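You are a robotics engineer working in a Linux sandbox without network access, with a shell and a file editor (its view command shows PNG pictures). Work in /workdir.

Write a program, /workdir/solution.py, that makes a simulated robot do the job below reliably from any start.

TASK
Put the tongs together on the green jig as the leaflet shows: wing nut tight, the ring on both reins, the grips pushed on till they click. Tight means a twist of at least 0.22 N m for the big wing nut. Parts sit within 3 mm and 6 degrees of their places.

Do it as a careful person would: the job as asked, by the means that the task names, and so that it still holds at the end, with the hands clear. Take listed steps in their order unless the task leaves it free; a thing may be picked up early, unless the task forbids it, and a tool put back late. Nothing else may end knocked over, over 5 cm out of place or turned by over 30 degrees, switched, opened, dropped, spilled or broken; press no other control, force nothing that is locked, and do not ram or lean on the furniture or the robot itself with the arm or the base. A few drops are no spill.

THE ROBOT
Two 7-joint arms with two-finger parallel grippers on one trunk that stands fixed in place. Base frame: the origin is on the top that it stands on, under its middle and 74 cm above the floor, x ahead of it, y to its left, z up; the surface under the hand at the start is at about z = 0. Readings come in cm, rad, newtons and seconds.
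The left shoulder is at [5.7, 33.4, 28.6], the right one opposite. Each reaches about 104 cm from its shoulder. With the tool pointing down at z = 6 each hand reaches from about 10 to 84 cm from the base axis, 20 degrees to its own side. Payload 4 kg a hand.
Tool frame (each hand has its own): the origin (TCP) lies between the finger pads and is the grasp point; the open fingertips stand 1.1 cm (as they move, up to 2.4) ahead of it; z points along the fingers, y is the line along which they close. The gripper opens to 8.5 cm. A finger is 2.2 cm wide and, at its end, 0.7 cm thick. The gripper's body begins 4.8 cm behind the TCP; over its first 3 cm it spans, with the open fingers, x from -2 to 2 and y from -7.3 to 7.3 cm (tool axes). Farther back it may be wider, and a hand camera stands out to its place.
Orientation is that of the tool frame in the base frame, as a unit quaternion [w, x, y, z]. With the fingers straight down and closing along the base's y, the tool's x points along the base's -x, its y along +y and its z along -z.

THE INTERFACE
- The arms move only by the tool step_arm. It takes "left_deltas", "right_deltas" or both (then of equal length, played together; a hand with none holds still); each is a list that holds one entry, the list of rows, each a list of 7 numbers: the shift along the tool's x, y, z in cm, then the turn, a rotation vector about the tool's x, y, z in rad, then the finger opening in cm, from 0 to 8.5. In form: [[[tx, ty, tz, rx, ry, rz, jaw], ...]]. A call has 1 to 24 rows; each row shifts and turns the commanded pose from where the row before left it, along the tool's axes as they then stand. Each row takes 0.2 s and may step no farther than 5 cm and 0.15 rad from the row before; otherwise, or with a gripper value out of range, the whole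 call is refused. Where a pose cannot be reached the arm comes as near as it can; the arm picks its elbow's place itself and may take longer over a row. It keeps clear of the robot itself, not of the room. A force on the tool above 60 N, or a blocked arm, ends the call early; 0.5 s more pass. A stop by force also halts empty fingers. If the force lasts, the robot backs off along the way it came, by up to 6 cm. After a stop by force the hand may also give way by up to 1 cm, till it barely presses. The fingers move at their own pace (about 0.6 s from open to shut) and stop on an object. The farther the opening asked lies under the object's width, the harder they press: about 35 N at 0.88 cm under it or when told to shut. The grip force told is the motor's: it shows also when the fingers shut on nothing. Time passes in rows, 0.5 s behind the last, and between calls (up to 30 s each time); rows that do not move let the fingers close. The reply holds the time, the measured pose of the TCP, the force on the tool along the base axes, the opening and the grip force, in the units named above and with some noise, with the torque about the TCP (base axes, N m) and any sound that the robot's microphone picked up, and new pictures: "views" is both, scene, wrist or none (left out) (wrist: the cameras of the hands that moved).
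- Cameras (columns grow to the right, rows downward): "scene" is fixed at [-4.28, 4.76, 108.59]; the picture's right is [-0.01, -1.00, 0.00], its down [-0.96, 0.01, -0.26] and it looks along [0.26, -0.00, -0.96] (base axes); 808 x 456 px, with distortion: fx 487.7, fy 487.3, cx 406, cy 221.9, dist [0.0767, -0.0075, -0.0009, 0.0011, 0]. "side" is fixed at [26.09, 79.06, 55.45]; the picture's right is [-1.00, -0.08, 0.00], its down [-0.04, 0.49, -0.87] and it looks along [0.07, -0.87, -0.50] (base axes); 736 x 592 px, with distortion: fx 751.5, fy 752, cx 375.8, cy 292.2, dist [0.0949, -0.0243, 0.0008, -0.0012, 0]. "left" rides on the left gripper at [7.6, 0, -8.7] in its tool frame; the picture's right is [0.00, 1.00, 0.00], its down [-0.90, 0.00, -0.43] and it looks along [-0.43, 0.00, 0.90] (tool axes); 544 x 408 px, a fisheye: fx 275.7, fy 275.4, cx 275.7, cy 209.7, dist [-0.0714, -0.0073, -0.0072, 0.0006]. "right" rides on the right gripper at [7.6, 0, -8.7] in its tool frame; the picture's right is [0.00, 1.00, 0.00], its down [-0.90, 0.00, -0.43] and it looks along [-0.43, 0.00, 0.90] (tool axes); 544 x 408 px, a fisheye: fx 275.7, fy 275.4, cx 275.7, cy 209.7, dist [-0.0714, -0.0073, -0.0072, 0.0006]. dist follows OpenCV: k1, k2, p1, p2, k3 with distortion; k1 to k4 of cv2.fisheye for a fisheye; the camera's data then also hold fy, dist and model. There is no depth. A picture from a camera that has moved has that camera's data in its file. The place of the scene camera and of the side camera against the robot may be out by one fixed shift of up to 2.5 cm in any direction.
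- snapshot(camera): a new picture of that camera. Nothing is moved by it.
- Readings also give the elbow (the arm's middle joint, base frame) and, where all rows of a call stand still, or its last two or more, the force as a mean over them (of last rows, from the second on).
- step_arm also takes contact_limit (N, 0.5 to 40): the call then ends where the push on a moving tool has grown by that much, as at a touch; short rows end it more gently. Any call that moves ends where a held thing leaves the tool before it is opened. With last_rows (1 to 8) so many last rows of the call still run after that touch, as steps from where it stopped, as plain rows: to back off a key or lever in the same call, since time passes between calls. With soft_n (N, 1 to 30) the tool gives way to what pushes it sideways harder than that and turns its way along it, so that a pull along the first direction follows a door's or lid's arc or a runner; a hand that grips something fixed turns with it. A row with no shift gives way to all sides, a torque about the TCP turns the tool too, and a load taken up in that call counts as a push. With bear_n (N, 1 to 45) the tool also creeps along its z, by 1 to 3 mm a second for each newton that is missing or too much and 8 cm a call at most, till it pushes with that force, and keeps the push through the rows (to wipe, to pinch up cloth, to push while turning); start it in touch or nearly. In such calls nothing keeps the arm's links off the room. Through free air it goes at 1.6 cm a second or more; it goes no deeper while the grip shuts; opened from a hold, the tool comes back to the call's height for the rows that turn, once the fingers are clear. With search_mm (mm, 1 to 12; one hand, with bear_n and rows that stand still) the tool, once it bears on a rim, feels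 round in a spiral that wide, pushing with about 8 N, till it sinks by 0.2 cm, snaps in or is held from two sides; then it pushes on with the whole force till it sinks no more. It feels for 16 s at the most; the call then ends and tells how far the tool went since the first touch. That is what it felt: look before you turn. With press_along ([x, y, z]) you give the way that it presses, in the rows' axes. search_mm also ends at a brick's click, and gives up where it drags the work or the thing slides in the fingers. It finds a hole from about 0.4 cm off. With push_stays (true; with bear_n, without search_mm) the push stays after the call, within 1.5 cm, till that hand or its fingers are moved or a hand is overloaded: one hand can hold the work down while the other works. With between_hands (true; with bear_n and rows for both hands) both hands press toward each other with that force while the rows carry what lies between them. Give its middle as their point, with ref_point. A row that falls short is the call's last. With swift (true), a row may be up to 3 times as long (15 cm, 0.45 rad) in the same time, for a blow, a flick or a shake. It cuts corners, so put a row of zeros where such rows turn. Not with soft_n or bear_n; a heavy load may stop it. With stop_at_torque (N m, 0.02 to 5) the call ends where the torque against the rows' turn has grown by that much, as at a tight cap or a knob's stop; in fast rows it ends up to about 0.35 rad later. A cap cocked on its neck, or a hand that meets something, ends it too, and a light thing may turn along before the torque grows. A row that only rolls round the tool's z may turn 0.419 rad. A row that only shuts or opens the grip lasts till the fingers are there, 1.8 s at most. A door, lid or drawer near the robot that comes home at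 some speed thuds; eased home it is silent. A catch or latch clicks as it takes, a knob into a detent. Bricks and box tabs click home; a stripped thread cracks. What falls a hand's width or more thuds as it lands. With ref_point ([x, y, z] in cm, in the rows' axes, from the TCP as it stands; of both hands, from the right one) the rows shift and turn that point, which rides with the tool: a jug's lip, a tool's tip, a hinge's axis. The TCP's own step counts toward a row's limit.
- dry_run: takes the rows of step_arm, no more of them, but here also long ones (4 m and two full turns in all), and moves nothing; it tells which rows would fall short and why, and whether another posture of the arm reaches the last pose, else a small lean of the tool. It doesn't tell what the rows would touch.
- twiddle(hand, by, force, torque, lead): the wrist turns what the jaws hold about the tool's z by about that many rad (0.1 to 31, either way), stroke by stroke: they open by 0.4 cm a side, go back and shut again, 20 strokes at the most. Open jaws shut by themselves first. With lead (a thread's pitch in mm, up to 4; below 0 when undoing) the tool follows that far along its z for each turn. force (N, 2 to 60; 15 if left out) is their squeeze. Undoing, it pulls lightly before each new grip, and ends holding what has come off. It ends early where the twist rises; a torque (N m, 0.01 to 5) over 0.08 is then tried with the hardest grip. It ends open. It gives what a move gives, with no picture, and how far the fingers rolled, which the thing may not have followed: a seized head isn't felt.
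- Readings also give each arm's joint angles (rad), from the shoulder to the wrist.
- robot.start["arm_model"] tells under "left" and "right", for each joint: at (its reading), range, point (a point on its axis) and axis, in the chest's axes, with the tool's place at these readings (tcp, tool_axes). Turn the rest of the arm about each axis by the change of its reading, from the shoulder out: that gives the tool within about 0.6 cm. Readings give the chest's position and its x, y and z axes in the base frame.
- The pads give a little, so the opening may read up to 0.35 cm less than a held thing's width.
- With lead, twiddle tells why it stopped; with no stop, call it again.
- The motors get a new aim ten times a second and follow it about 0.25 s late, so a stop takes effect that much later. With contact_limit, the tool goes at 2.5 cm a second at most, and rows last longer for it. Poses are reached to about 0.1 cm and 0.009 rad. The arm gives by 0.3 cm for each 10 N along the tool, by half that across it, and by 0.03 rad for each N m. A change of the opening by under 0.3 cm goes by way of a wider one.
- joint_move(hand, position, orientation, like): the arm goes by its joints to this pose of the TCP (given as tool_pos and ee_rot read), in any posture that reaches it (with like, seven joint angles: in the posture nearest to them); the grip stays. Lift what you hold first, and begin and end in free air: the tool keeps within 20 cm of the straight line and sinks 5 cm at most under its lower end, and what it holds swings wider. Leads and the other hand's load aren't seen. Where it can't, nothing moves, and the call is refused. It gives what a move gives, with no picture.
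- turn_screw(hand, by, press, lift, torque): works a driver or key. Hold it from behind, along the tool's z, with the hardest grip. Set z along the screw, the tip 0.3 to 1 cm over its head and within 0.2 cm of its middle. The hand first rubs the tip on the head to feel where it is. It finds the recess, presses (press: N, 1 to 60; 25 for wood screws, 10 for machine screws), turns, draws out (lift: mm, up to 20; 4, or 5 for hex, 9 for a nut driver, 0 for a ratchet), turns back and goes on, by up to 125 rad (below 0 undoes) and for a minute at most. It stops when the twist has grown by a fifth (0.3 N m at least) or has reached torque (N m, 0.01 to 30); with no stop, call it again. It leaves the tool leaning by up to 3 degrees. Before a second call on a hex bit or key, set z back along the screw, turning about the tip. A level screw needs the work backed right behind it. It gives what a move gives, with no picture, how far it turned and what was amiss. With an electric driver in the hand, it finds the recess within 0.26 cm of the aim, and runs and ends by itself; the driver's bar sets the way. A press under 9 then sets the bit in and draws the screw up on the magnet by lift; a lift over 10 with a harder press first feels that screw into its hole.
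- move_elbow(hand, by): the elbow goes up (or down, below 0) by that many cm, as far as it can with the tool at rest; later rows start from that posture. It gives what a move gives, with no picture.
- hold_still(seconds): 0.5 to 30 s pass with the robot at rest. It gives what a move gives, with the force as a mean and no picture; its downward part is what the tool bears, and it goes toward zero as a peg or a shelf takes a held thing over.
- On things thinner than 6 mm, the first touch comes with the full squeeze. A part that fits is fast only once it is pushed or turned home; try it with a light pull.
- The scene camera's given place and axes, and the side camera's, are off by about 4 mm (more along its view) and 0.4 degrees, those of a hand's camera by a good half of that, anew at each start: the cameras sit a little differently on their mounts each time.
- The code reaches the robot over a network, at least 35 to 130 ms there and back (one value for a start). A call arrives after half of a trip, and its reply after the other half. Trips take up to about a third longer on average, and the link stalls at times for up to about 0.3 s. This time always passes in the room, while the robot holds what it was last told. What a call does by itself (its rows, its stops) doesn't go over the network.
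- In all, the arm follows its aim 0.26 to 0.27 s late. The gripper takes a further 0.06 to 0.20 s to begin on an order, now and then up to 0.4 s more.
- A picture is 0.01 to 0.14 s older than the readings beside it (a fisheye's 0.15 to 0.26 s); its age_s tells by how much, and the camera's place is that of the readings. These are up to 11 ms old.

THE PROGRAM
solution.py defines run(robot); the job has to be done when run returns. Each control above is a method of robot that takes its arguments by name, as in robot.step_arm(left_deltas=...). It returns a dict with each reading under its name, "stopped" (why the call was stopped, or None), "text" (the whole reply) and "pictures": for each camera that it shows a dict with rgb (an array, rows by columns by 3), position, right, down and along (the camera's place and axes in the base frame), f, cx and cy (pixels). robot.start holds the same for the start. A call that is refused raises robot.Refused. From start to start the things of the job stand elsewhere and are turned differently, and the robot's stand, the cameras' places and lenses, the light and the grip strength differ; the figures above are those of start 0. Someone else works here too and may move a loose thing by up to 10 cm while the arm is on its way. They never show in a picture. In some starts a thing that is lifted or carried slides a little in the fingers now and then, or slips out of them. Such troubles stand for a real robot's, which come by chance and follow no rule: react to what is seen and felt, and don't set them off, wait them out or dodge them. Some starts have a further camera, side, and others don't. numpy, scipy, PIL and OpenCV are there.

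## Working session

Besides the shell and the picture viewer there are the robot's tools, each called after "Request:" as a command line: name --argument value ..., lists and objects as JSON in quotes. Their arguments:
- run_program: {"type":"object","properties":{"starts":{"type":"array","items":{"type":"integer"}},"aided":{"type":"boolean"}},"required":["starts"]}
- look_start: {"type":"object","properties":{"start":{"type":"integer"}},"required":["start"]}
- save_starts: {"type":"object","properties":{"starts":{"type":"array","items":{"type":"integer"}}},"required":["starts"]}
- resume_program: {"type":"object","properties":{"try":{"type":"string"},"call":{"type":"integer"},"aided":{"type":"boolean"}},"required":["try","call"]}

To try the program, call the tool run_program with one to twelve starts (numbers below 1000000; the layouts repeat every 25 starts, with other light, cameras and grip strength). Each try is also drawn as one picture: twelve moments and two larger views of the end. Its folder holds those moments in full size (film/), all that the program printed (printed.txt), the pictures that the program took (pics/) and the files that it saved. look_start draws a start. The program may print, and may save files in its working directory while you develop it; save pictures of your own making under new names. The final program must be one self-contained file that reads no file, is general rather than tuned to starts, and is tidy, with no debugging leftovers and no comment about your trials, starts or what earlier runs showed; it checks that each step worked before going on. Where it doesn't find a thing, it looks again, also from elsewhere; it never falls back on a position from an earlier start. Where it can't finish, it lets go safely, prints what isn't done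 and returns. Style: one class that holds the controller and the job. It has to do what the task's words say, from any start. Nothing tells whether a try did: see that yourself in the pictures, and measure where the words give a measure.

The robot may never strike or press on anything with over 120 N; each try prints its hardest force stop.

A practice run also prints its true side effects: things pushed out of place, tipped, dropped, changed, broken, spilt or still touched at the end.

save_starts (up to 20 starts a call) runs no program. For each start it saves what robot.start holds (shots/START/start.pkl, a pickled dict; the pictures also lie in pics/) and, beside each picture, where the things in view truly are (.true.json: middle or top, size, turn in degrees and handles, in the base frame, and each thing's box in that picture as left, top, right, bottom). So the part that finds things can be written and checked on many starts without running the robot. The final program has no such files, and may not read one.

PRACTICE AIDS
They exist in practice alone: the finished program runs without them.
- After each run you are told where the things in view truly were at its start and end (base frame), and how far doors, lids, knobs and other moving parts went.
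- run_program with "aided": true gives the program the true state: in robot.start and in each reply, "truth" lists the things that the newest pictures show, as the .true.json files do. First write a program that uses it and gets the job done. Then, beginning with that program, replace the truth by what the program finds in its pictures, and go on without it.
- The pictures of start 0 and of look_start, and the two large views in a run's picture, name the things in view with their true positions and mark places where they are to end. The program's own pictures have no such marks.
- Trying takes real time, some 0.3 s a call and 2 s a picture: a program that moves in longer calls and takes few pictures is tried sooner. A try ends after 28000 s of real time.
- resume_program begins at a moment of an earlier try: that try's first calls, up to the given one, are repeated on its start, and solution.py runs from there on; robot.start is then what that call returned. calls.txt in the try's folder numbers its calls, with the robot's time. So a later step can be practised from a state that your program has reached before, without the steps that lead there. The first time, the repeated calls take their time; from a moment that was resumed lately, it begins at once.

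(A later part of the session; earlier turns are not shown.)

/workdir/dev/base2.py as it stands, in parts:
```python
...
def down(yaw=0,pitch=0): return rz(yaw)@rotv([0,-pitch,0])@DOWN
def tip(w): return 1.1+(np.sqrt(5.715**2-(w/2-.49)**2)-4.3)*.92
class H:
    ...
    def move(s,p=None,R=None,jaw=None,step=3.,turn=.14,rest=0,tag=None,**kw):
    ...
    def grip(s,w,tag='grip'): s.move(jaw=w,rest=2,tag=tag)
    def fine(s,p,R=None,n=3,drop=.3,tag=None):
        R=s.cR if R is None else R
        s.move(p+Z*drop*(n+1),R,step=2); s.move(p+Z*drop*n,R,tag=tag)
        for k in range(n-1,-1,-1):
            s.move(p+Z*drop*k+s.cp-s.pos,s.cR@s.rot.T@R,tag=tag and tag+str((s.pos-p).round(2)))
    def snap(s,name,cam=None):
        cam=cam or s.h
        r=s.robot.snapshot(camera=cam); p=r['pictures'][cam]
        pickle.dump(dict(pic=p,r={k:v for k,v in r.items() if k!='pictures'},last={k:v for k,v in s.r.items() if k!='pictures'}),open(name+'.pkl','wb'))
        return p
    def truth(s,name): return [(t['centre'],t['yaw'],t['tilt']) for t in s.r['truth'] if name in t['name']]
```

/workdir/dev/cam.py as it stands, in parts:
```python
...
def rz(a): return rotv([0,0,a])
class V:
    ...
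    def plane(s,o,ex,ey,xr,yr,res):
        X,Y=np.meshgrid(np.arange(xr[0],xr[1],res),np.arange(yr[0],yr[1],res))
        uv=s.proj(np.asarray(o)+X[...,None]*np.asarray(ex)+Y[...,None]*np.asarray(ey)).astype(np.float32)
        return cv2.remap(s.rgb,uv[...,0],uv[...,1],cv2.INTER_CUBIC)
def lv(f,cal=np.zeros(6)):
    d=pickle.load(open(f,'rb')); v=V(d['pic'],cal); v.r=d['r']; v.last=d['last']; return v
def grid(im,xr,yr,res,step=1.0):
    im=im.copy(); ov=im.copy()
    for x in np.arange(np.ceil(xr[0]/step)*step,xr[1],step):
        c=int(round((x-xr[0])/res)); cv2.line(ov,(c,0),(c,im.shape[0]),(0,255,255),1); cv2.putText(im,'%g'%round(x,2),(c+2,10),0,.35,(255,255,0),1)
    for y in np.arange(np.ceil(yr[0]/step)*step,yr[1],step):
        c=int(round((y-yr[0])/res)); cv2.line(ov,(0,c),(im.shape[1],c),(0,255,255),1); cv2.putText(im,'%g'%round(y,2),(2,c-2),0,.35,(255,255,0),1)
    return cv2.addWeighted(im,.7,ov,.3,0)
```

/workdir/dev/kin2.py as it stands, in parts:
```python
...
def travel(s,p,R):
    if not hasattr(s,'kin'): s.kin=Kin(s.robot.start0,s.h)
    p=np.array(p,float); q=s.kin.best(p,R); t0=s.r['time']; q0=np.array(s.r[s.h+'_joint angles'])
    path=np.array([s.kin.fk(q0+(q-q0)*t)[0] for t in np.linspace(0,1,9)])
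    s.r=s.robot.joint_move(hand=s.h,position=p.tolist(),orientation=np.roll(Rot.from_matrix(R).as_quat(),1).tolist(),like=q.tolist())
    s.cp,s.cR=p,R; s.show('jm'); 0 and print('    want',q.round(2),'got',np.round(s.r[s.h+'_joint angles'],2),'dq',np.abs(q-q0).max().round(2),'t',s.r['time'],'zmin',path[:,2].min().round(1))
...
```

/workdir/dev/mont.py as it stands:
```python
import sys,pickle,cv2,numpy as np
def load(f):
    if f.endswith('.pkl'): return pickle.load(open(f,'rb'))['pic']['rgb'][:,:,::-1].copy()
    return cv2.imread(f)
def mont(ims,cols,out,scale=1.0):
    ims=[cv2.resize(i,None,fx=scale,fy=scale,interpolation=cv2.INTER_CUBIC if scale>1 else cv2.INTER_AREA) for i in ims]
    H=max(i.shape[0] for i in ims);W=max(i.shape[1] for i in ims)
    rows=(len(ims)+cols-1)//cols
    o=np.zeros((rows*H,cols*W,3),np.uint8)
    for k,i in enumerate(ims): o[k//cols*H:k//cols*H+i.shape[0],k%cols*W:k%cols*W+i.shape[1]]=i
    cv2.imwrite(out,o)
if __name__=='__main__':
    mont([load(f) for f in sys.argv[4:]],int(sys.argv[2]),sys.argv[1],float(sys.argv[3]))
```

View /tmp/a.png

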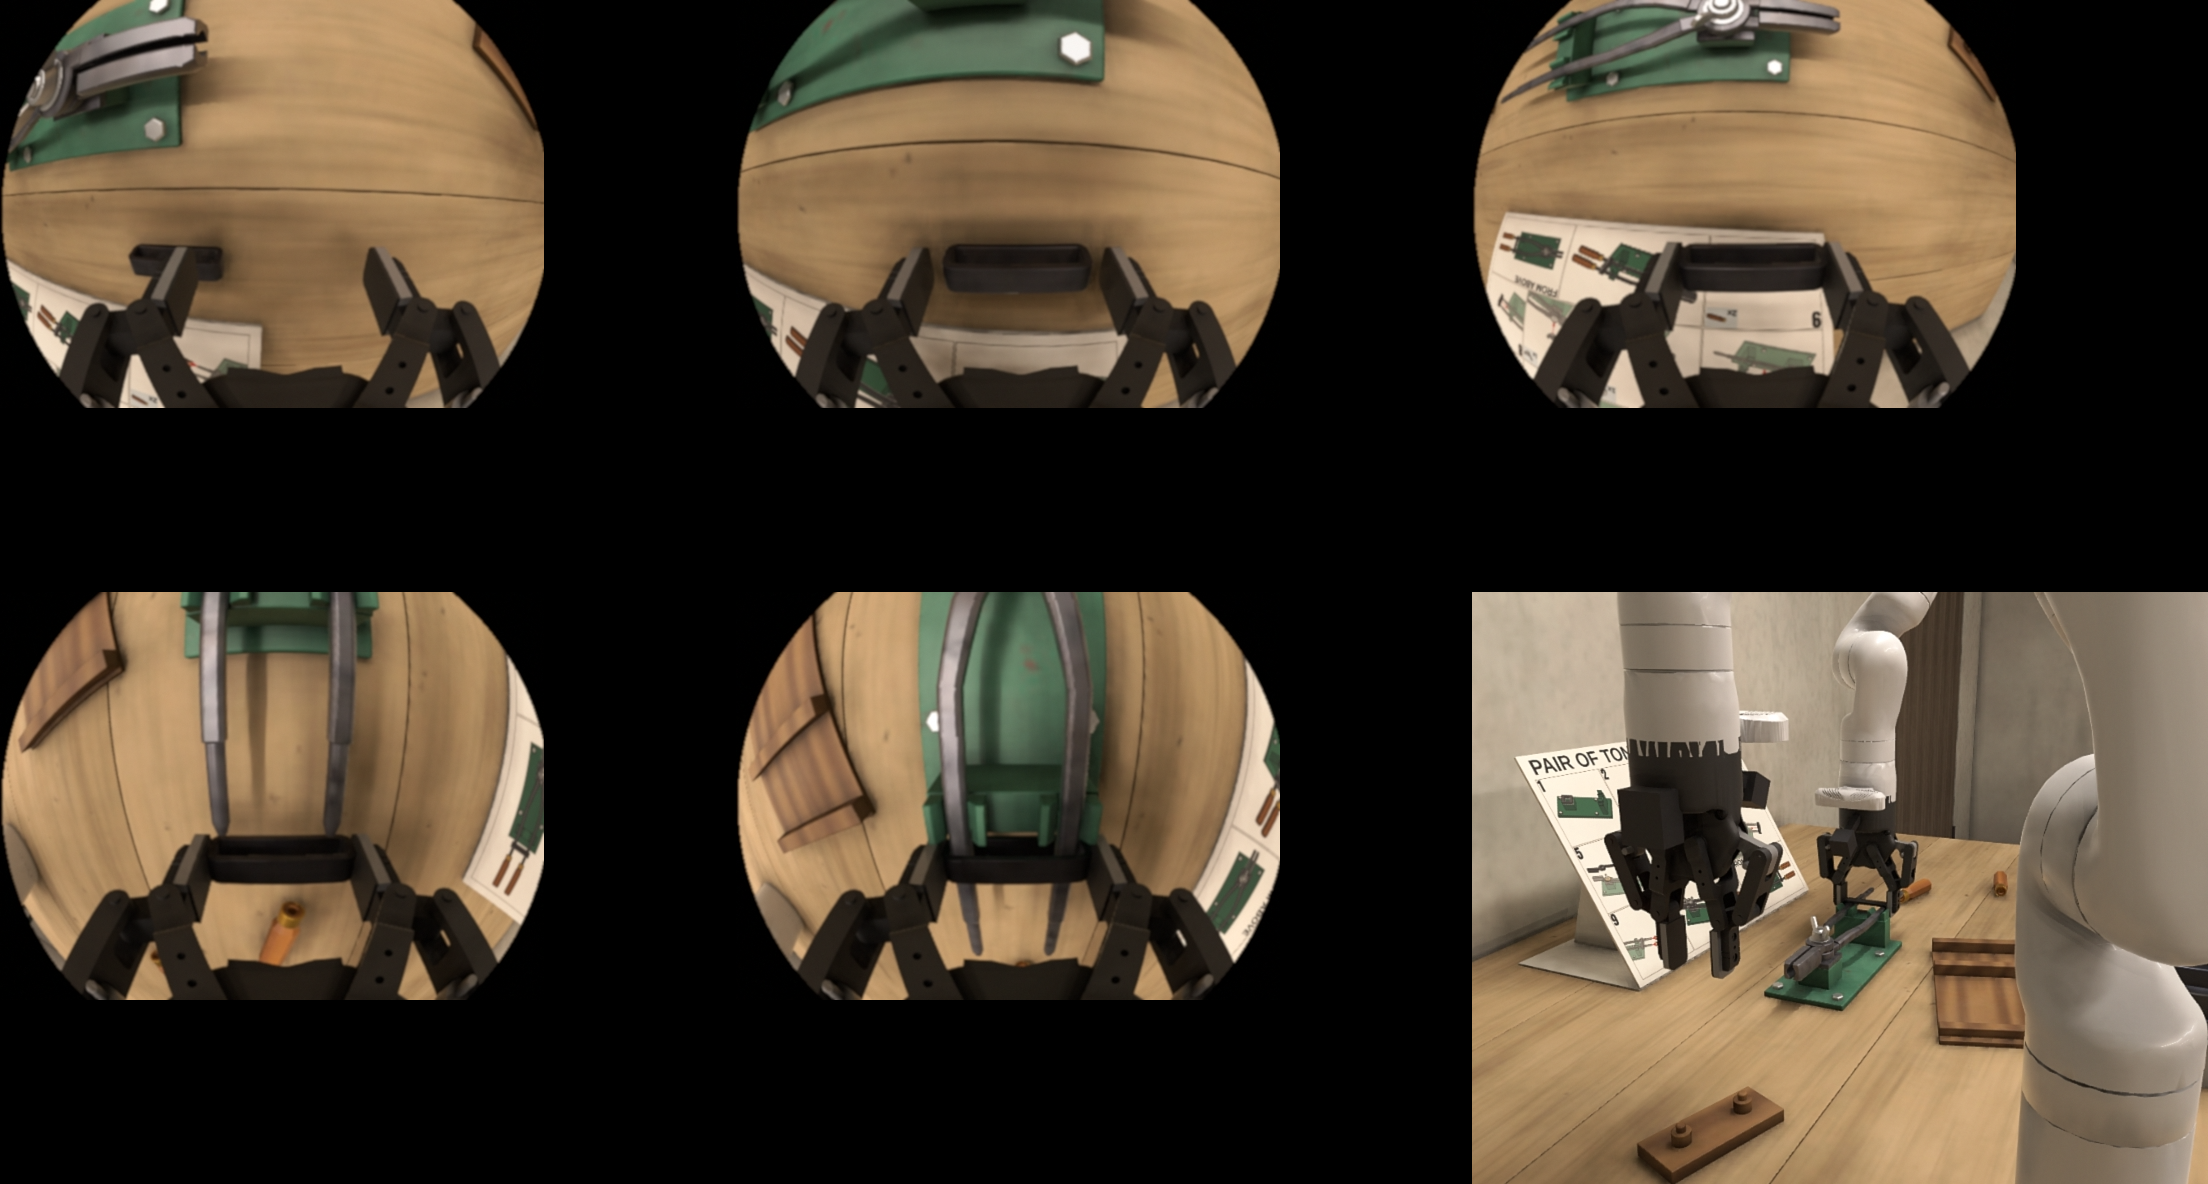

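```bash
cd /workdir; tail -n 9 runs/018_start1/calls.txt; cat dev/base2.py dev/kin2.py > solution.py; cat >> solution.py <<'E'
def jl(t): return [((JR.T@(np.array(c)-J)).round(2).tolist(),y,k) for c,y,k in t]
def run(robot):
    robot.start0=robot.start
    R=H(robot,'right'); R.jaw=5.4
    zt=.35+tip(6.6)-1+5.08
    R.move(J+JR@[17.1,0,zt],down(JY),rest=2); R.grip(8); R.move(R.cp+6*Z,rest=2); print(jl(R.truth('ring')))
    G=np.array([39.6,-38.2,0]); a=-103*D
    R.travel(G+Z*12,down(a)); R.move(jaw=4); gz=.35+2.39
    R.fine(G+Z*gz); R.snap('g_pre'); R.grip(0); R.move(R.cp+10*Z); R.snap('g_held'); print(R.truth('grip'))
    zt=gz-1.1+5.08
    R.travel(J+JR@[29,2.32,13],down(JY)); R.fine(J+JR@[28.6,2.32,zt]); R.snap('g_front'); print(jl(R.truth('grip')),jl(R.truth('half')))
    print('FRONT')
    for x in (27.8,27,26,25,24.6,24.4,24.2,24,23.8,23.6,23.4,23.2,23):
        R.move(J+JR@[x,2.32,zt],step=.4,rest=2,tag=f'x{x}'); print(jl(R.truth('grip'))[1],jl(R.truth('half')),jl(R.truth('bolt')))
        if R.r['stopped'] or abs(R.r['right_force'][1])>30: break
    R.snap('g_on'); R.snap('g_side','side')
E
```

```text
227 413.9 s step_arm
228 415.1 s step_arm
229 416.1 s step_arm
230 417.0 s step_arm
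231 418.0 s step_arm
232 419.0 s step_arm
233 420.0 s step_arm
234 420.0 s snapshot
235 420.1 s snapshot
```

Request:
resume_program --try "runs/018_start1" --call 230 --aided true

```text
start 1: the program ran to its end; ended at 455 s after 36 calls; force stops 0; side effects: tong grip is still touched; picture: runs/019_start1/film.png
truly, at the start (base frame, cm): pivot bolt middle [40.5, 17.0, 2.2], turned 108.0 degrees; grooved tong half middle [18.6, -9.3, 2.6], turned -119.0 degrees; brass washer middle [36.8, 31.2, 2.3], turned -112.0 degrees; grooved tong half middle [23.9, -7.6, 2.6], turned 124.0 degrees; steel washer middle [34.5, 25.6, 2.3], turned -112.0 degrees; rein ring middle [49.2, 9.3, 1.0], turned -179.0 degrees; big wing nut middle [36.5, -20.7, 1.1], turned 66.0 degrees; wooden grip middle [27.4, -47.6, 1.1], turned -78.0 degrees; wooden grip middle [39.6, -38.2, 1.1], turned -103.0 degrees; leaflet middle [67.2, -13.1, 13.3], turned -93.0 degrees; peg board middle [35.6, 28.4, 1.4], turned -112.0 degrees; tong rest middle [20.8, -6.9, 1.1], turned -72.0 degrees
truly, at the end (base frame, cm): pivot bolt middle [39.5, -1.0, 5.5], turned 86.0 degrees; grooved tong half middle [39.0, -9.1, 5.1], turned -22.0 degrees; grooved tong half middle [40.1, -9.1, 5.1], turned 159.0 degrees; steel washer middle [39.5, -1.0, 6.2], turned -90.0 degrees; rein ring middle [39.6, -18.0, 5.0], turned 90.0 degrees; big wing nut middle [39.4, -0.9, 7.4], turned 140.0 degrees; wooden grip middle [27.4, -47.6, 1.1], turned -78.0 degrees; wooden grip middle [41.9, -25.0, 5.2], turned -165.0 degrees; peg board middle [35.6, 28.4, 1.4], turned -112.0 degrees; leaflet middle [67.2, -13.1, 13.3], turned -93.0 degrees; tong rest middle [20.8, -6.9, 1.1],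 turned -72.0 degrees
0 
([25.04, 2.34, 5.2], -174.0, 90) [([8.13, -0.51, 5.1], -27.0, 90), ([8.13, 0.59, 5.1], 153.0, 90)] [([0.03, 0.01, 5.5], 86.0, 1)]
r x24.6 [ 41.82 -25.54   6.67] e [-0.05  0.02 -0.05] [-0.001 -0.001 -0.002] F [0.3, 0.0, -2.0] T [-0.05, -0.01, 0.01] w 2.19 44.0 
([24.54, 2.25, 5.2], -175.0, 90) [([8.13, -0.61, 5.1], -25.0, 90), ([8.23, 0.59, 5.1], 155.0, 90)] [([0.03, 0.01, 5.5], 86.0, 0)]
r x24.4 [ 41.84 -25.45   6.71] e [-0.03 -0.09 -0.01] [-0.001 -0.001 -0.002] F [-0.5, -0.2, -2.1] T [-0.06, 0.02, -0.01] w 2.19 43.7 
([24.44, 2.25, 5.2], -174.0, 90) [([8.13, -0.51, 5.1], -25.0, 90), ([8.23, 0.59, 5.1], 155.0, 90)] [([0.03, 0.01, 5.5], 86.0, 0)]
r x24.2 [ 41.86 -25.25   6.72] e [-0.01 -0.09 -0.  ] [-0.001 -0.001 -0.002] F [-0.5, -1.4, -1.4] T [-0.07, -0.03, -0.01] w 2.19 43.5 
([24.24, 2.35, 5.2], -174.0, 90) [([8.13, -0.51, 5.1], -27.0, 90), ([8.23, 0.59, 5.1], 152.0, 90)] [([0.03, 0.01, 5.5], 86.0, 1)]
r x24 [ 41.86 -25.17   6.66] e [-0.01 -0.21 -0.06] [-0.004  0.001 -0.002] F [-0.9, -2.5, -1.2] T [-0.04, -0.02, 0.02] w 2.19 44.4 
([24.24, 2.35, 5.1], -172.0, 90) [([8.13, -0.51, 5.1], -28.0, 90), ([8.13, 0.59, 5.1], 152.0, 90)] [([0.03, 0.01, 5.5], 86.0, 0)]
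r x23.8 [ 41.88 -25.05   6.7 ] e [ 0.01 -0.29 -0.02] [-0.006 -0.    -0.002] F [-0.5, -3.3, -0.7] T [-0.13, 0.0, 0.02] w 2.19 43.9  heard=snap
([24.14, 2.35, 5.2], -168.0, 90) [([8.13, -0.51, 5.1], -42.0, 90), ([8.13, 0.59, 5.1], 138.0, 90)] [([0.03, 0.01, 5.5], 86.0, 0)]
r x23.6 [ 41.85 -25.04   6.74] e [-0.02 -0.48  0.02] [-0.007  0.001 -0.003] F [1.8, -8.3, -1.2] T [-0.11, -0.02, 0.08] w 2.19 44.0 
([24.14, 2.35, 5.2], -162.0, 90) [([8.13, -0.51, 5.1], -48.0, 90), ([8.13, 0.59, 5.1], 132.0, 90)] [([0.03, 0.01, 5.5], 86.0, 1)]
r x23.4 [ 41.85 -25.03   6.83] e [-0.02 -0.67  0.11] [-0.008 -0.    -0.003] F [1.5, -11.0, -0.9] T [-0.15, -0.03, 0.14] w 2.19 43.9 
([24.04, 2.35, 5.3], -158.0, 89) [([8.13, -0.51, 5.1], -57.0, 89), ([8.13, 0.59, 5.1], 123.0, 89)] [([0.03, 0.01, 5.5], 86.0, 1)]
r x23.2 [ 41.87 -25.02   6.79] e [-0.   -0.86  0.07] [-0.008  0.003 -0.003] F [0.4, -14.6, -0.1] T [-0.06, -0.01, 0.21] w 2.19 43.5 
([24.04, 2.35, 5.2], -160.0, 90) [([8.13, -0.51, 5.1], -57.0, 90), ([8.13, 0.59, 5.1], 123.0, 90)] [([0.03, 0.01, 5.5], 86.0, 1)]
r x23 [ 41.89 -24.96   6.7 ] e [ 0.02 -1.   -0.02] [-0.02  -0.    -0.007] F [1.7, -31.7, 2.0] T [-0.4, 0.01, 0.23] w 2.24 43.7 
([24.04, 2.35, 5.2], -165.0, 90) [([8.13, -0.51, 5.1], -23.0, 90), ([8.13, 0.59, 5.1], 158.0, 90)] [([0.03, 0.01, 5.5], 86.0, 1)]
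```

```bash
cd /workdir; cut -c1-240 runs/019_start1/printed.txt | head -19; cd dev; python mont.py /tmp/a.png 3 1 ../runs/019_start1/g_{held,front,on}.pkl
```

```text
r grip [ 39.53 -18.03   6.19] e [-0.    0.04  0.04] [-0.003 -0.    -0.003] F [-0.3, 0.3, -0.3] T [-0.01, 0.01, 0.03] w 7.99 0.0 
[([17.13, -0.03, 4.9], 90.0, 0)]
r jm [ 39.54 -38.19  11.97] e [-0.06  0.01 -0.03] [-0.004 -0.001 -0.001] F [-0.6, 0.4, 0.7] T [0.01, 0.02, -0.01] w 7.99 0.1 
r grip [ 39.6  -38.18   2.66] e [-0.01  0.07 -0.07] [-0.    -0.003  0.   ] F [0.3, 0.3, 0.2] T [-0.04, -0.01, 0.01] w 2.19 43.8 
[([27.4, -47.6, 1.1], -78.0, 90), ([39.6, -38.2, 11.2], 162.0, 90)]
r jm [ 41.9  -29.9   13.01] e [0.01 0.06 0.01] [-0.003 -0.    -0.001] F [-0.5, -0.5, 0.4] T [0.02, -0.02, 0.01] w 2.19 43.7 
[([46.6, -12.21, 1.1], -78.0, 90), ([28.64, 2.34, 5.3], -180.0, 90)] [([8.13, -0.51, 5.1], -44.0, 90), ([8.23, 0.59, 5.1], 136.0, 90)]
FRONT
r x27.8 [ 41.86 -28.71   6.72] e [-0.02  0.05 -0.  ] [ 0.    -0.003 -0.002] F [0.1, 0.3, 0.4] T [0.0, -0.02, 0.0] w 2.19 44.0 
([27.74, 2.24, 5.2], -180.0, 90) [([8.13, -0.51, 5.1], -44.0, 90), ([8.23, 0.59, 5.1], 136.0, 90)] [([0.03, 0.01, 5.5], 86.0, 0)]
r x27 [ 41.9  -27.97   6.71] e [ 0.02 -0.01 -0.01] [-0.001 -0.001 -0.001] F [-0.2, 0.4, -1.7] T [-0.07, 0.01, 0.02] w 2.19 44.1 
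([27.04, 2.34, 5.2], -175.0, 90) [([8.13, -0.51, 5.1], -23.0, 90), ([8.23, 0.59, 5.1], 156.0, 90)] [([0.03, 0.01, 5.5], 86.0, 0)]
r x26 [ 41.92 -26.94   6.65] e [ 0.04  0.02 -0.07] [-0.001 -0.001 -0.001] F [0.5, -0.5, -1.9] T [-0.01, 0.0, -0.01] w 2.19 43.6 
([26.04, 2.34, 5.1], -176.0, 90) [([8.13, -0.51, 5.1], -40.0, 90), ([8.23, 0.59, 5.1], 140.0, 90)] [([0.03, 0.01, 5.5], 86.0, 0)]
r x25 [ 41.88 -25.97   6.76] e [ 0.   -0.01  0.04] [-0.001 -0.001 -0.002] F [0.4, -1.1, -2.2] T [-0.07, 0.0, 0.01] w 2.19 44.0 
([25.04, 2.34, 5.2], -174.0, 90) [([8.13, -0.51, 5.1], -27.0, 90), ([8.13, 0.59, 5.1], 153.0, 90)] [([0.03, 0.01, 5.5], 86.0, 1)]
r x24.6 [ 41.82 -25.54   6.67] e [-0.05  0.02 -0.05] [-0.001 -0.001 -0.002] F [0.3, 0.0, -2.0] T [-0.05, -0.01, 0.01] w 2.19 44.0 
([24.54, 2.25, 5.2], -175.0, 90) [([8.13, -0.61, 5.1], -25.0, 90), ([8.23, 0.59, 5.1], 155.0, 90)] [([0.03, 0.01, 5.5], 86.0, 0)]
r x24.4 [ 41.84 -25.45   6.71] e [-0.03 -0.09 -0.01] [-0.001 -0.001 -0.002] F [-0.5, -0.2, -2.1] T [-0.06, 0.02, -0.01] w 2.19 43.7 
```

View /tmp/a.png

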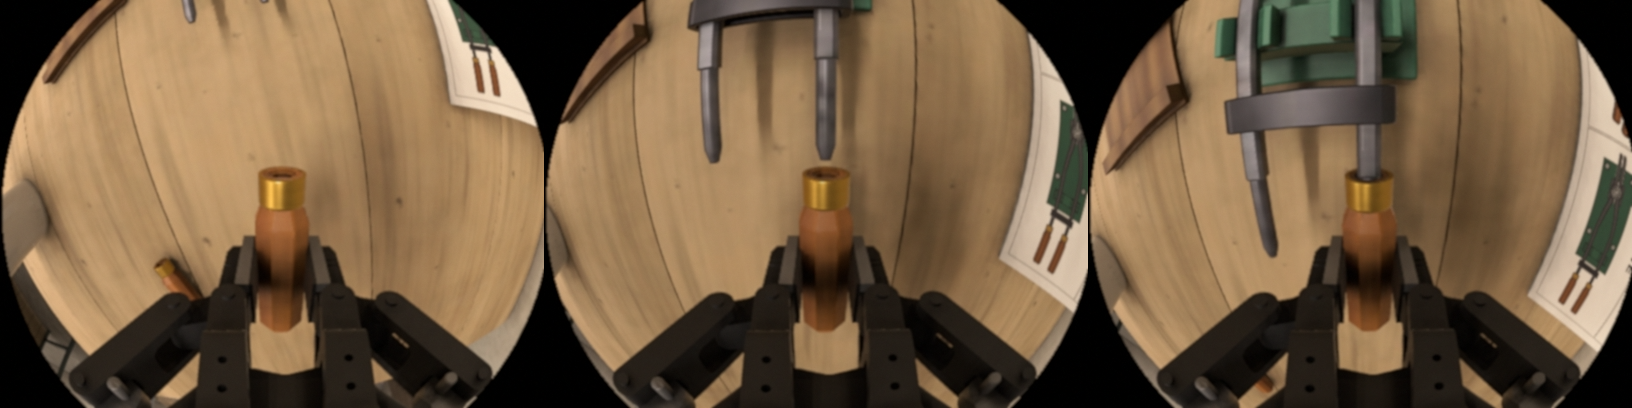

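Request:
save_starts --starts '[25,26,27,28,29,30,31,32,33,34,35,36,37,38,39]'

```text
shots/25: start.pkl, pics/000_scene.true.json, pics/000_right.true.json, pics/000_left.true.json, pics/000_side.true.json
shots/26: start.pkl, pics/000_scene.true.json, pics/000_right.true.json, pics/000_left.true.json, pics/000_side.true.json
shots/27: start.pkl, pics/000_scene.true.json, pics/000_right.true.json, pics/000_left.true.json, pics/000_side.true.json
shots/28: start.pkl, pics/000_scene.true.json, pics/000_right.true.json, pics/000_left.true.json, pics/000_side.true.json
shots/29: start.pkl, pics/000_scene.true.json, pics/000_right.true.json, pics/000_left.true.json, pics/000_side.true.json
shots/30: start.pkl, pics/000_scene.true.json, pics/000_right.true.json, pics/000_left.true.json, pics/000_side.true.json
shots/31: start.pkl, pics/000_scene.true.json, pics/000_right.true.json, pics/000_left.true.json, pics/000_side.true.json
shots/32: start.pkl, pics/000_scene.true.json, pics/000_right.true.json, pics/000_left.true.json, pics/000_side.true.json
shots/33: start.pkl, pics/000_scene.true.json, pics/000_right.true.json, pics/000_left.true.json, pics/000_side.true.json
shots/34: start.pkl, pics/000_scene.true.json, pics/000_right.true.json, pics/000_left.true.json, pics/000_side.true.json
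shots/35: start.pkl, pics/000_scene.true.json, pics/000_right.true.json, pics/000_left.true.json, pics/000_side.true.json
shots/36: start.pkl, pics/000_scene.true.json, pics/000_right.true.json, pics/000_left.true.json, pics/000_side.true.json
shots/37: start.pkl, pics/000_scene.true.json, pics/000_right.true.json, pics/000_left.true.json, pics/000_side.true.json
shots/38: start.pkl, pics/000_scene.true.json, pics/000_right.true.json, pics/000_left.true.json, pics/000_side.true.json
shots/39: start.pkl, pics/000_scene.true.json, pics/000_right.true.json, pics/000_left.true.json, pics/000_side.true.json
```

```bash
cd /workdir/dev; cat > /tmp/t.py <<'E'
import sys; sys.path.insert(0,'/workdir/dev')
from cam import *; import glob
np.set_printoptions(precision=3,suppress=True,linewidth=160)
def quat(q): return Rot.from_quat([q[1],q[2],q[3],q[0]]).as_matrix()
for f in sorted(glob.glob('/workdir/runs/004_start1/*.pkl'))[::2]+sorted(glob.glob('/workdir/runs/018_start1/r_[lpho]*.pkl')):
    v=lv(f)
    for h in ('left','right'):
        p=np.array(v.last[h+'_tool_pos']); R=quat(v.last[h+'_ee_rot'])
        m=R.T@(v.p0-p)
        if np.linalg.norm(m-[7.6,0,-8.7])<1: print(f[-9:],h[0],p,'yaw %4.0f'%np.degrees(np.arctan2(-R[1,0],-R[0,0])),m,R@(m-[7.6,0,-8.7]),Rot.from_matrix(R.T@v.R0@np.array([[0,-.9,-.43],[1,0,0],[0,-.43,.9]]).T).as_rotvec())
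for n in range(0,8):
    s=pickle.load(open(f'/workdir/shots/{n}/start.pkl','rb'))
    for h in ('left','right'):
        v=V(s['pictures'][h]); p=np.array(s[h+'_tool_pos']); R=quat(s[h+'_ee_rot']); print(n,h[0],R.T@(v.p0-p),R.T@v.R0[:,2],v.K,end=' | ')
    print()
E
python /tmp/t.py
```

```text
t1/b0.pkl l [43.51 16.86  6.01] yaw   -0 [ 7.596  0.019 -8.632] [-0.026  0.019 -0.063] [-0.001  0.    -0.002]
t1/b2.pkl l [40.22 17.98  6.94] yaw  -72 [ 7.637 -0.069 -8.69 ] [-0.075  0.006 -0.025] [-0.001  0.001 -0.   ]
t1/g1.pkl r [ 38.65 -37.93  14.69] yaw  -13 [ 7.504 -0.048 -8.607] [ 0.113 -0.076 -0.04 ] [ 0.     0.001 -0.   ]
t1/j0.pkl r [40.57 -6.59 12.99] yaw   -0 [ 7.49  -0.031 -8.646] [ 0.076 -0.031 -0.097] [ 0.001 -0.    -0.   ]
1/j10.pkl r [37.63 -6.34 11.41] yaw -135 [ 7.521  0.087 -8.667] [ 0.009 -0.115 -0.04 ] [-0.     0.002 -0.001]
1/j12.pkl r [37.61 -6.52 11.31] yaw  135 [ 7.653  0.003 -8.602] [ 0.043 -0.046 -0.093] [ 0.    -0.     0.001]
1/j14.pkl r [37.41 -7.35 11.3 ] yaw   90 [ 7.657  0.004 -8.608] [-0.004 -0.057 -0.092] [-0.    -0.    -0.001]
t1/j3.pkl r [35.27 -0.39  7.36] yaw    0 [ 7.542 -0.094 -8.621] [ 0.089 -0.094 -0.04 ] [-0.002  0.002 -0.001]
t1/j5.pkl r [ 35.87 -16.12   9.19] yaw   40 [ 7.64  -0.087 -8.651] [ 0.044 -0.077 -0.061] [-0.    -0.001 -0.001]
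t1/j7.pkl r [37.61 -5.49 11.33] yaw  -90 [ 7.488  0.043 -8.621] [ 0.044 -0.112 -0.079] [-0.001  0.002 -0.   ]
t1/j9.pkl r [ 37.29 -11.47   8.73] yaw  -90 [ 7.524  0.066 -8.626] [ 0.066 -0.103 -0.027] [ 0.     0.002 -0.001]
1/lj1.pkl l [37.44 -5.5  11.24] yaw  -90 [ 7.595 -0.06  -8.659] [-0.059 -0.005 -0.041] [ 0.001  0.    -0.002]
1/lj3.pkl l [39.64 -8.52 11.02] yaw  -45 [ 7.573 -0.022 -8.643] [-0.016 -0.015 -0.063] [ 0.001  0.003 -0.001]
t1/n1.pkl r [ 37.66 -18.04   4.12] yaw   66 [ 7.609 -0.093 -8.619] [ 0.071 -0.071 -0.073] [-0.001 -0.001 -0.001]
t1/n3.pkl r [ 36.39 -21.27   5.91] yaw -114 [ 7.498  0.093 -8.643] [ 0.041 -0.134 -0.049] [-0.     0.002 -0.001]
t1/p0.pkl l [38.22 27.25  5.84] yaw  -22 [ 7.586  0.019 -8.631] [-0.009  0.024 -0.068] [-0.     0.002 -0.   ]
t1/p2.pkl l [35.8  28.9  14.96] yaw  -86 [ 7.617 -0.06  -8.691] [-0.061  0.008 -0.014] [-0.001  0.001 -0.   ]
t1/r1.pkl l [48.    9.28  5.72] yaw    0 [ 7.65  -0.002 -8.679] [-0.033 -0.002 -0.043] [-0.002  0.002 -0.001]
t1/t0.pkl r [21.64 -6.87 13.89] yaw -162 [ 7.577  0.119 -8.624] [ 0.022 -0.118 -0.078] [ 0.002  0.001 -0.001]
t1/t2.pkl r [19.61  1.13  7.3 ] yaw -162 [ 7.6    0.071 -8.665] [ 0.005 -0.073 -0.03 ] [-0.001  0.002 -0.001]
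t1/t4.pkl r [ 26.37 -18.55   7.21] yaw -162 [ 7.636  0.092 -8.659] [ 0.039 -0.084 -0.053] [ 0.     0.002 -0.001]
t1/t6.pkl r [ 22.34 -17.65  15.19] yaw -162 [ 7.612  0.094 -8.652] [ 0.05  -0.083 -0.044] [-0.     0.    -0.002]
t1/t8.pkl r [19.    1.02  7.33] yaw   18 [ 7.54  -0.118 -8.643] [ 0.097 -0.093 -0.052] [-0.     0.001 -0.002]
_held.pkl r [52.65  0.85 14.11] yaw    1 [ 7.51  -0.093 -8.616] [ 0.091 -0.091 -0.085] [-0.001 -0.    -0.001]
look0.pkl r [49.05  9.48  5.93] yaw    1 [ 7.499 -0.077 -8.635] [ 0.102 -0.076 -0.065] [-0.002  0.001  0.   ]
look1.pkl r [52.54  0.84  5.85] yaw    1 [ 7.509 -0.05  -8.645] [ 0.092 -0.049 -0.055] [-0.     0.001 -0.   ]
look2.pkl r [52.53  0.85  5.84] yaw    1 [ 7.499 -0.05  -8.645] [ 0.102 -0.049 -0.055] [-0.     0.001 -0.   ]
/r_on.pkl r [ 39.71 -16.6    6.18] yaw  -90 [ 7.456  0.06  -8.641] [ 0.06  -0.145 -0.058] [-0.001  0.002 -0.   ]
r_pre.pkl r [52.6   0.89  2.1 ] yaw    1 [ 7.49  -0.114 -8.606] [ 0.111 -0.111 -0.095] [-0.001 -0.001 -0.001]
0 l [ 7.59  0.03 -8.67] [-0.432 -0.001  0.902] [275.7 275.4] | 0 r [ 7.61 -0.07 -8.67] [-0.432 -0.001  0.902] [275.7 275.4] | 
1 l [ 7.63 -0.03 -8.67] [-0.431  0.001  0.902] [275.7 275.4] | 1 r [ 7.5  -0.09 -8.61] [-0.43   0.001  0.903] [275.7 275.4] | 
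2 l [ 7.51 -0.01 -8.68] [-0.432 -0.     0.902] [275.7 275.4] | 2 r [ 7.62  0.08 -8.66] [-0.432  0.     0.902] [275.7 275.4] | 
3 l [ 7.52  0.04 -8.68] [-0.432 -0.     0.902] [275.7 275.4] | 3 r [ 7.67   0.055 -8.62 ] [-0.432  0.001  0.902] [275.7 275.4] | 
4 l [ 7.53 -0.04 -8.66] [-0.431  0.001  0.902] [275.7 275.4] | 4 r [ 7.59  0.13 -8.62] [-0.432  0.001  0.902] [275.7 275.4] | 
5 l [ 7.59  0.04 -8.68] [-0.43  -0.     0.903] [275.7 275.4] | 5 r [ 7.63 -0.09 -8.62] [-0.431 -0.001  0.903] [275.7 275.4] | 
6 l [ 7.613  0.03  -8.695] [-0.429  0.     0.903] [275.7 275.4] | 6 r [ 7.59 -0.08 -8.63] [-0.431  0.001  0.903] [275.7 275.4] | 
7 l [ 7.52 -0.03 -8.67] [-0.43   0.001  0.903] [275.7 275.4] | 7 r [ 7.59  0.08 -8.64] [-0.431  0.001  0.902] [275.7 275.4] | 
```

```bash
cd /workdir/dev; python - <<'E'
import pickle,cv2
from mont import mont
ims=[pickle.load(open(f'/workdir/shots/{n}/start.pkl','rb'))['pictures']['scene']['rgb'][:,:,::-1].copy() for n in range(25,40)]
mont(ims,3,'/tmp/a.png',.8)
from cam import *
v=lv('/workdir/runs/018_start1/r_side.pkl'); p=np.array(v.last['left_tool_pos']); print(p,v.last['left_gripper_width'])
im=v.plane(p+[0,1.1,0],[-1,0,0],[0,0,-1],(-9,9),(-16,4),.025); cv2.imwrite('/tmp/b.png',grid((255*(im/255.)**.6).astype(np.uint8)[:,:,::-1],(-9,9),(-16,4),.025))
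E
```

```text
[35.02 30.01 18.02] 3.48
```

View /tmp/a.png

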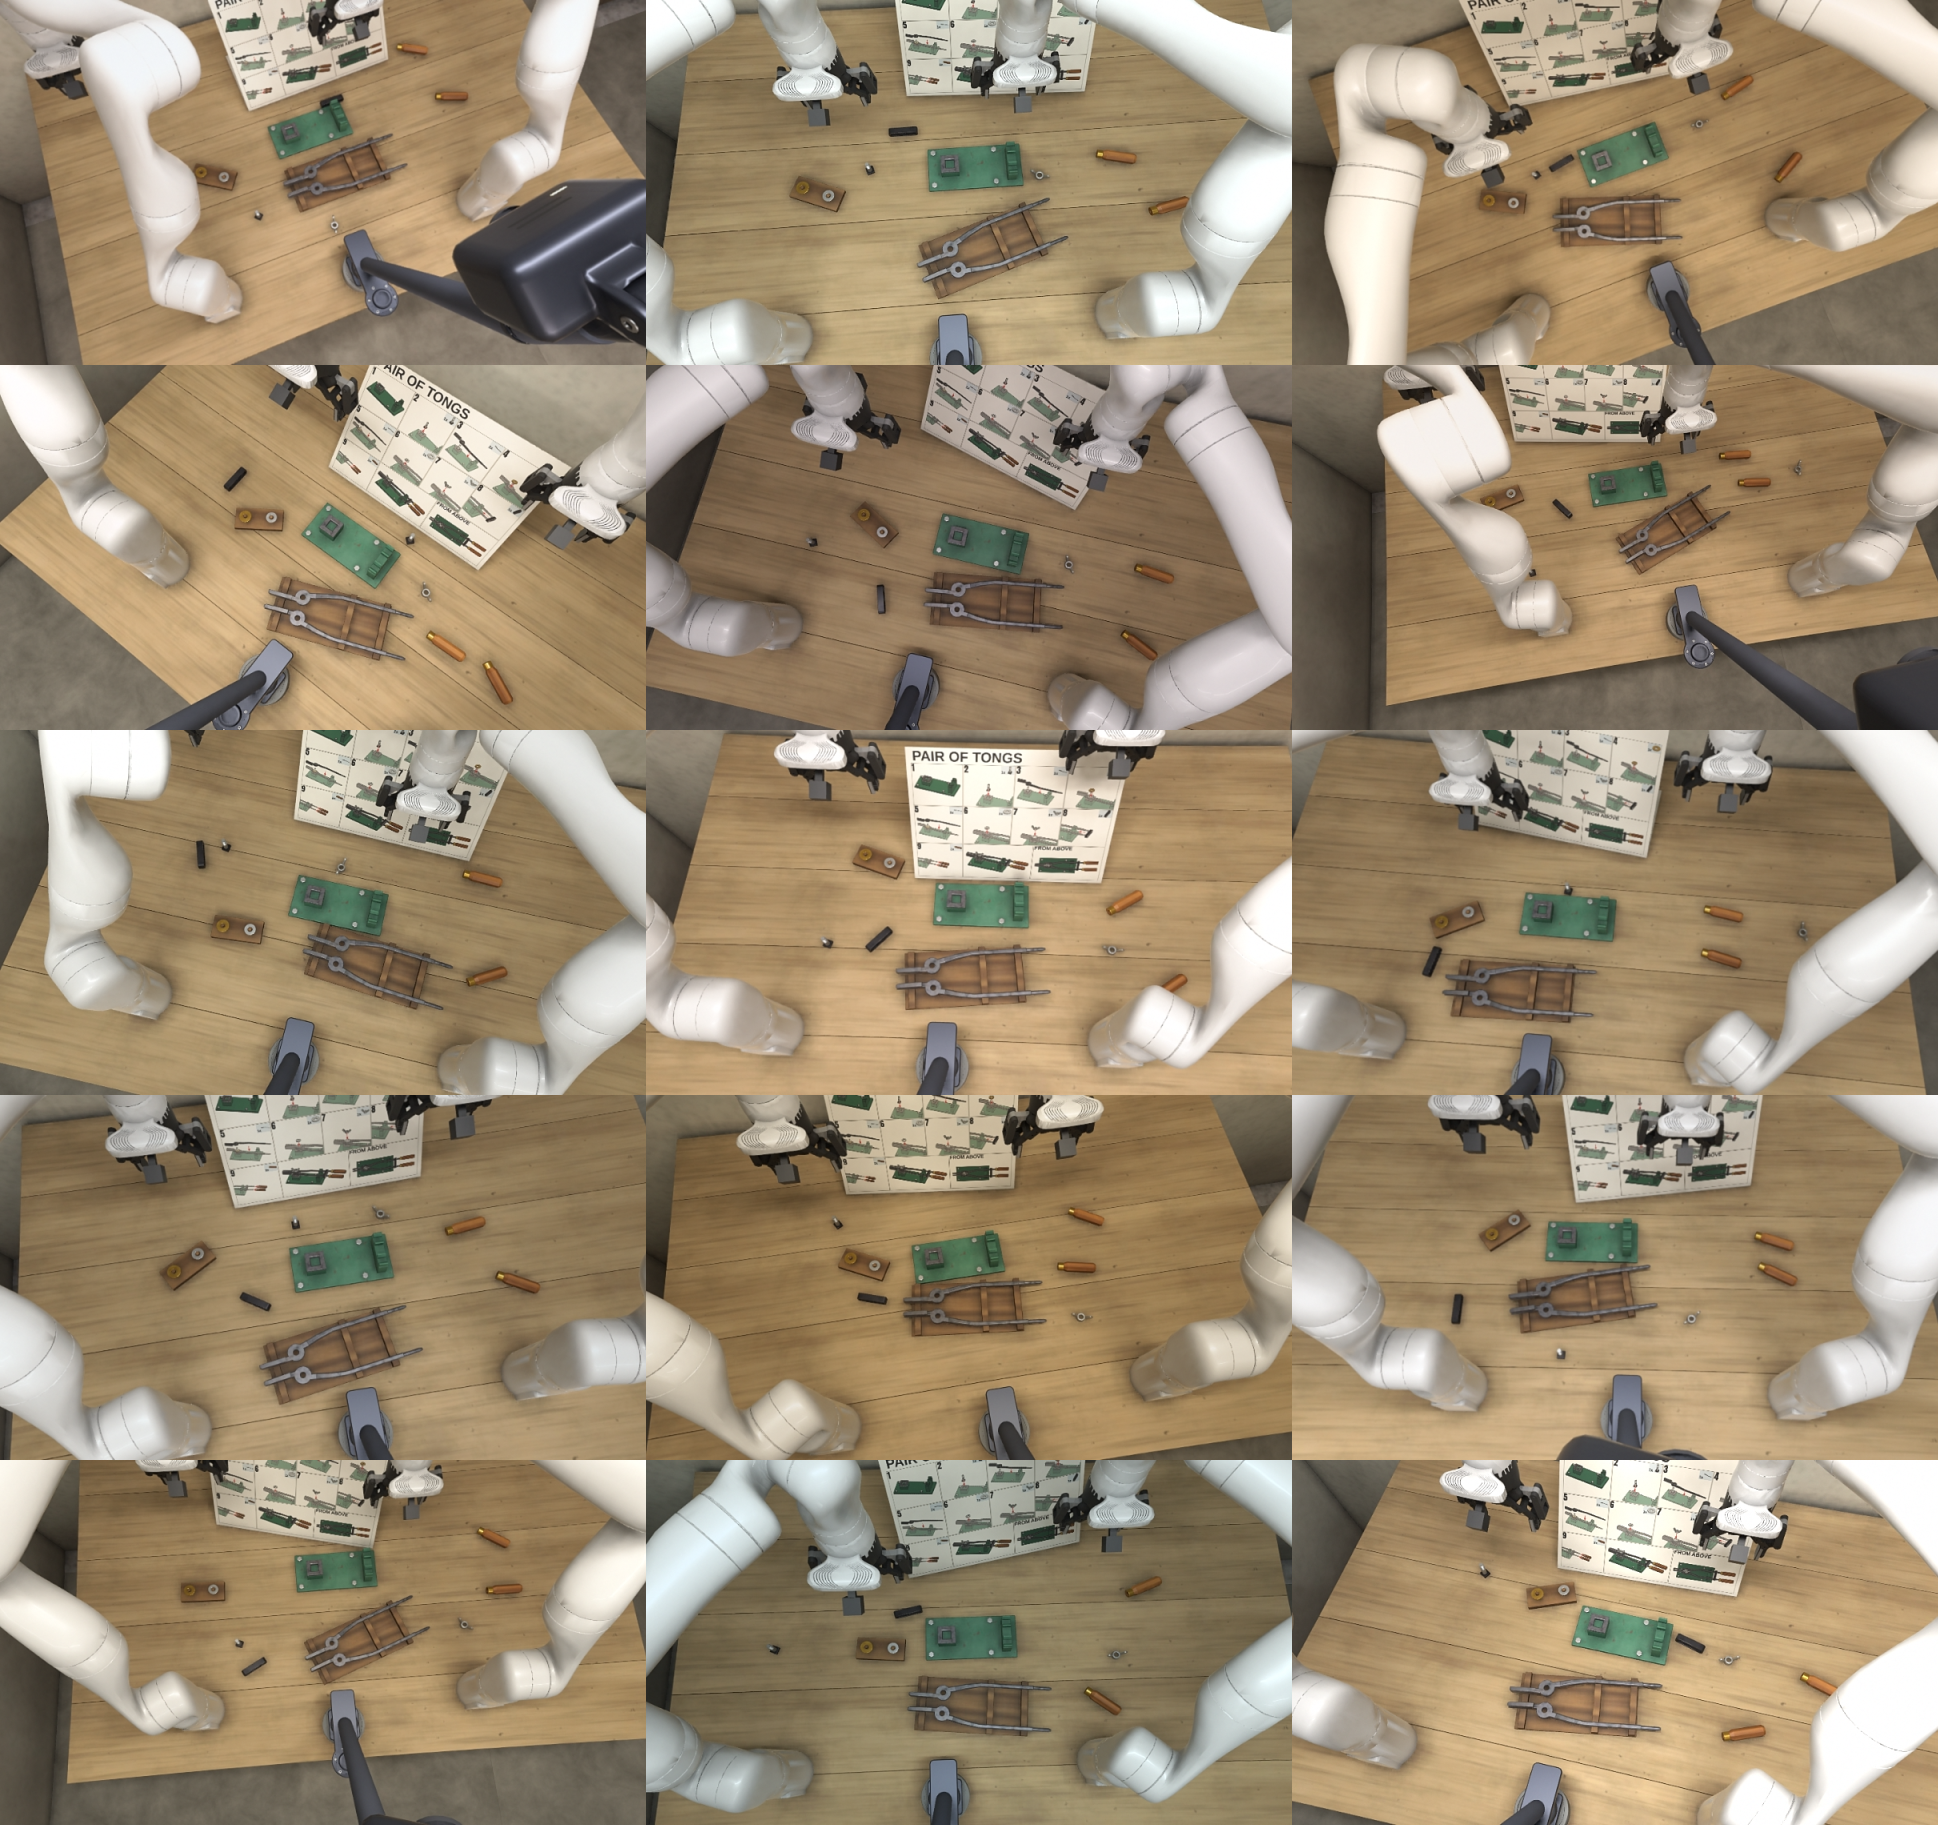

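View /tmp/b.png

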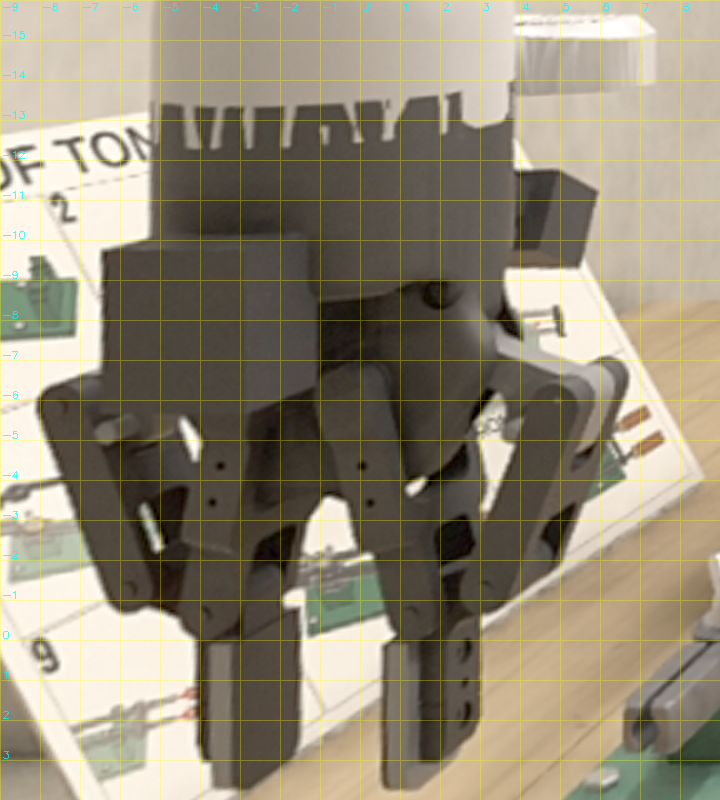

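```bash
cd /workdir/dev; python - <<'E'
import json,pickle,cv2
from cam import *; from mont import mont
t=json.load(open('/workdir/shots/1/pics/000_scene.true.json')); print(t.keys())
for k in t['things']: print({a:b for a,b in k.items() if a!='box'})
J=pickle.load(open('jig1.par','rb')); cal=lambda h:np.array([J[f'{h}{i}'] for i in range(6)])
ims=[]
R=rz(np.radians(-72)); 
for n,z in (('t0',2.0),('t0',0.5)):
    v=lv(f'/workdir/runs/004_start1/{n}.pkl',cal('R')); xr,yr=(-16,19),(-7,7)
    ims.append(grid(v.plane([20.8,-6.9,z],R[:,0],-R[:,1],xr,yr,.035)[:,:,::-1],xr,yr,.035))
mont(ims,1,'/tmp/a.png')
mont([lv(f'/workdir/runs/004_start1/{n}.pkl').rgb[:,:,::-1] for n in ('t0','t8','t9','p0','p2','n1')]+[lv(f'/workdir/runs/018_start1/{n}.pkl').rgb[:,:,::-1] for n in ()],3,'/tmp/b.png')
E
```

```text
dict_keys(['time_s', 'things'])
{'name': 'pivot bolt', 'centre': [40.5, 17.0, 2.2], 'size': [1.7, 1.7, 4.3], 'yaw': 108.0, 'tilt': 0, 'foot_top_z': [0.0, 4.3]}
{'name': 'grooved tong half', 'centre': [18.6, -9.3, 2.6], 'size': [2.0, 4.3, 31.3], 'yaw': -119.0, 'tilt': 90, 'foot_top_z': [1.6, 3.6]}
{'name': 'brass washer', 'centre': [36.8, 31.2, 2.3], 'size': [2.6, 2.6, 0.2], 'yaw': -112.0, 'tilt': 0, 'foot_top_z': [2.2, 2.4]}
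{'name': 'grooved tong half', 'centre': [23.9, -7.6, 2.6], 'size': [2.0, 4.3, 31.3], 'yaw': 124.0, 'tilt': 90, 'foot_top_z': [1.6, 3.6]}
{'name': 'steel washer', 'centre': [34.5, 25.6, 2.3], 'size': [2.3, 2.3, 0.2], 'yaw': -112.0, 'tilt': 0, 'foot_top_z': [2.2, 2.5]}
{'name': 'rein ring', 'centre': [49.2, 9.3, 1.0], 'size': [1.4, 6.6, 2.0], 'yaw': -179.0, 'tilt': 0, 'foot_top_z': [0.0, 2.0]}
{'name': 'big wing nut', 'centre': [36.5, -20.7, 1.1], 'size': [4.7, 1.8, 2.2], 'yaw': 66.0, 'tilt': 0, 'foot_top_z': [0.0, 2.2]}
{'name': 'wooden grip', 'centre': [27.4, -47.6, 1.1], 'size': [2.2, 2.2, 8.5], 'yaw': -78.0, 'tilt': 90, 'foot_top_z': [0.0, 2.2]}
{'name': 'wooden grip', 'centre': [39.6, -38.2, 1.1], 'size': [2.2, 2.2, 8.5], 'yaw': -103.0, 'tilt': 90, 'foot_top_z': [0.0, 2.2]}
{'name': 'leaflet', 'centre': [67.2, -13.1, 13.3], 'size': [42.0, 19.3, 26.5], 'yaw': -93.0, 'tilt': 0, 'foot_top_z': [0.0, 26.5]}
{'name': 'peg board', 'centre': [35.6, 28.4, 1.4], 'size': [11.0, 5.0, 2.8], 'yaw': -112.0, 'tilt': 0, 'foot_top_z': [0.0, 2.8]}
{'name': 'tong rest', 'centre': [20.8, -6.9, 1.1], 'size': [25.0, 12.0, 2.2], 'yaw': -72.0, 'tilt': 0, 'foot_top_z': [0.0, 2.2]}
```

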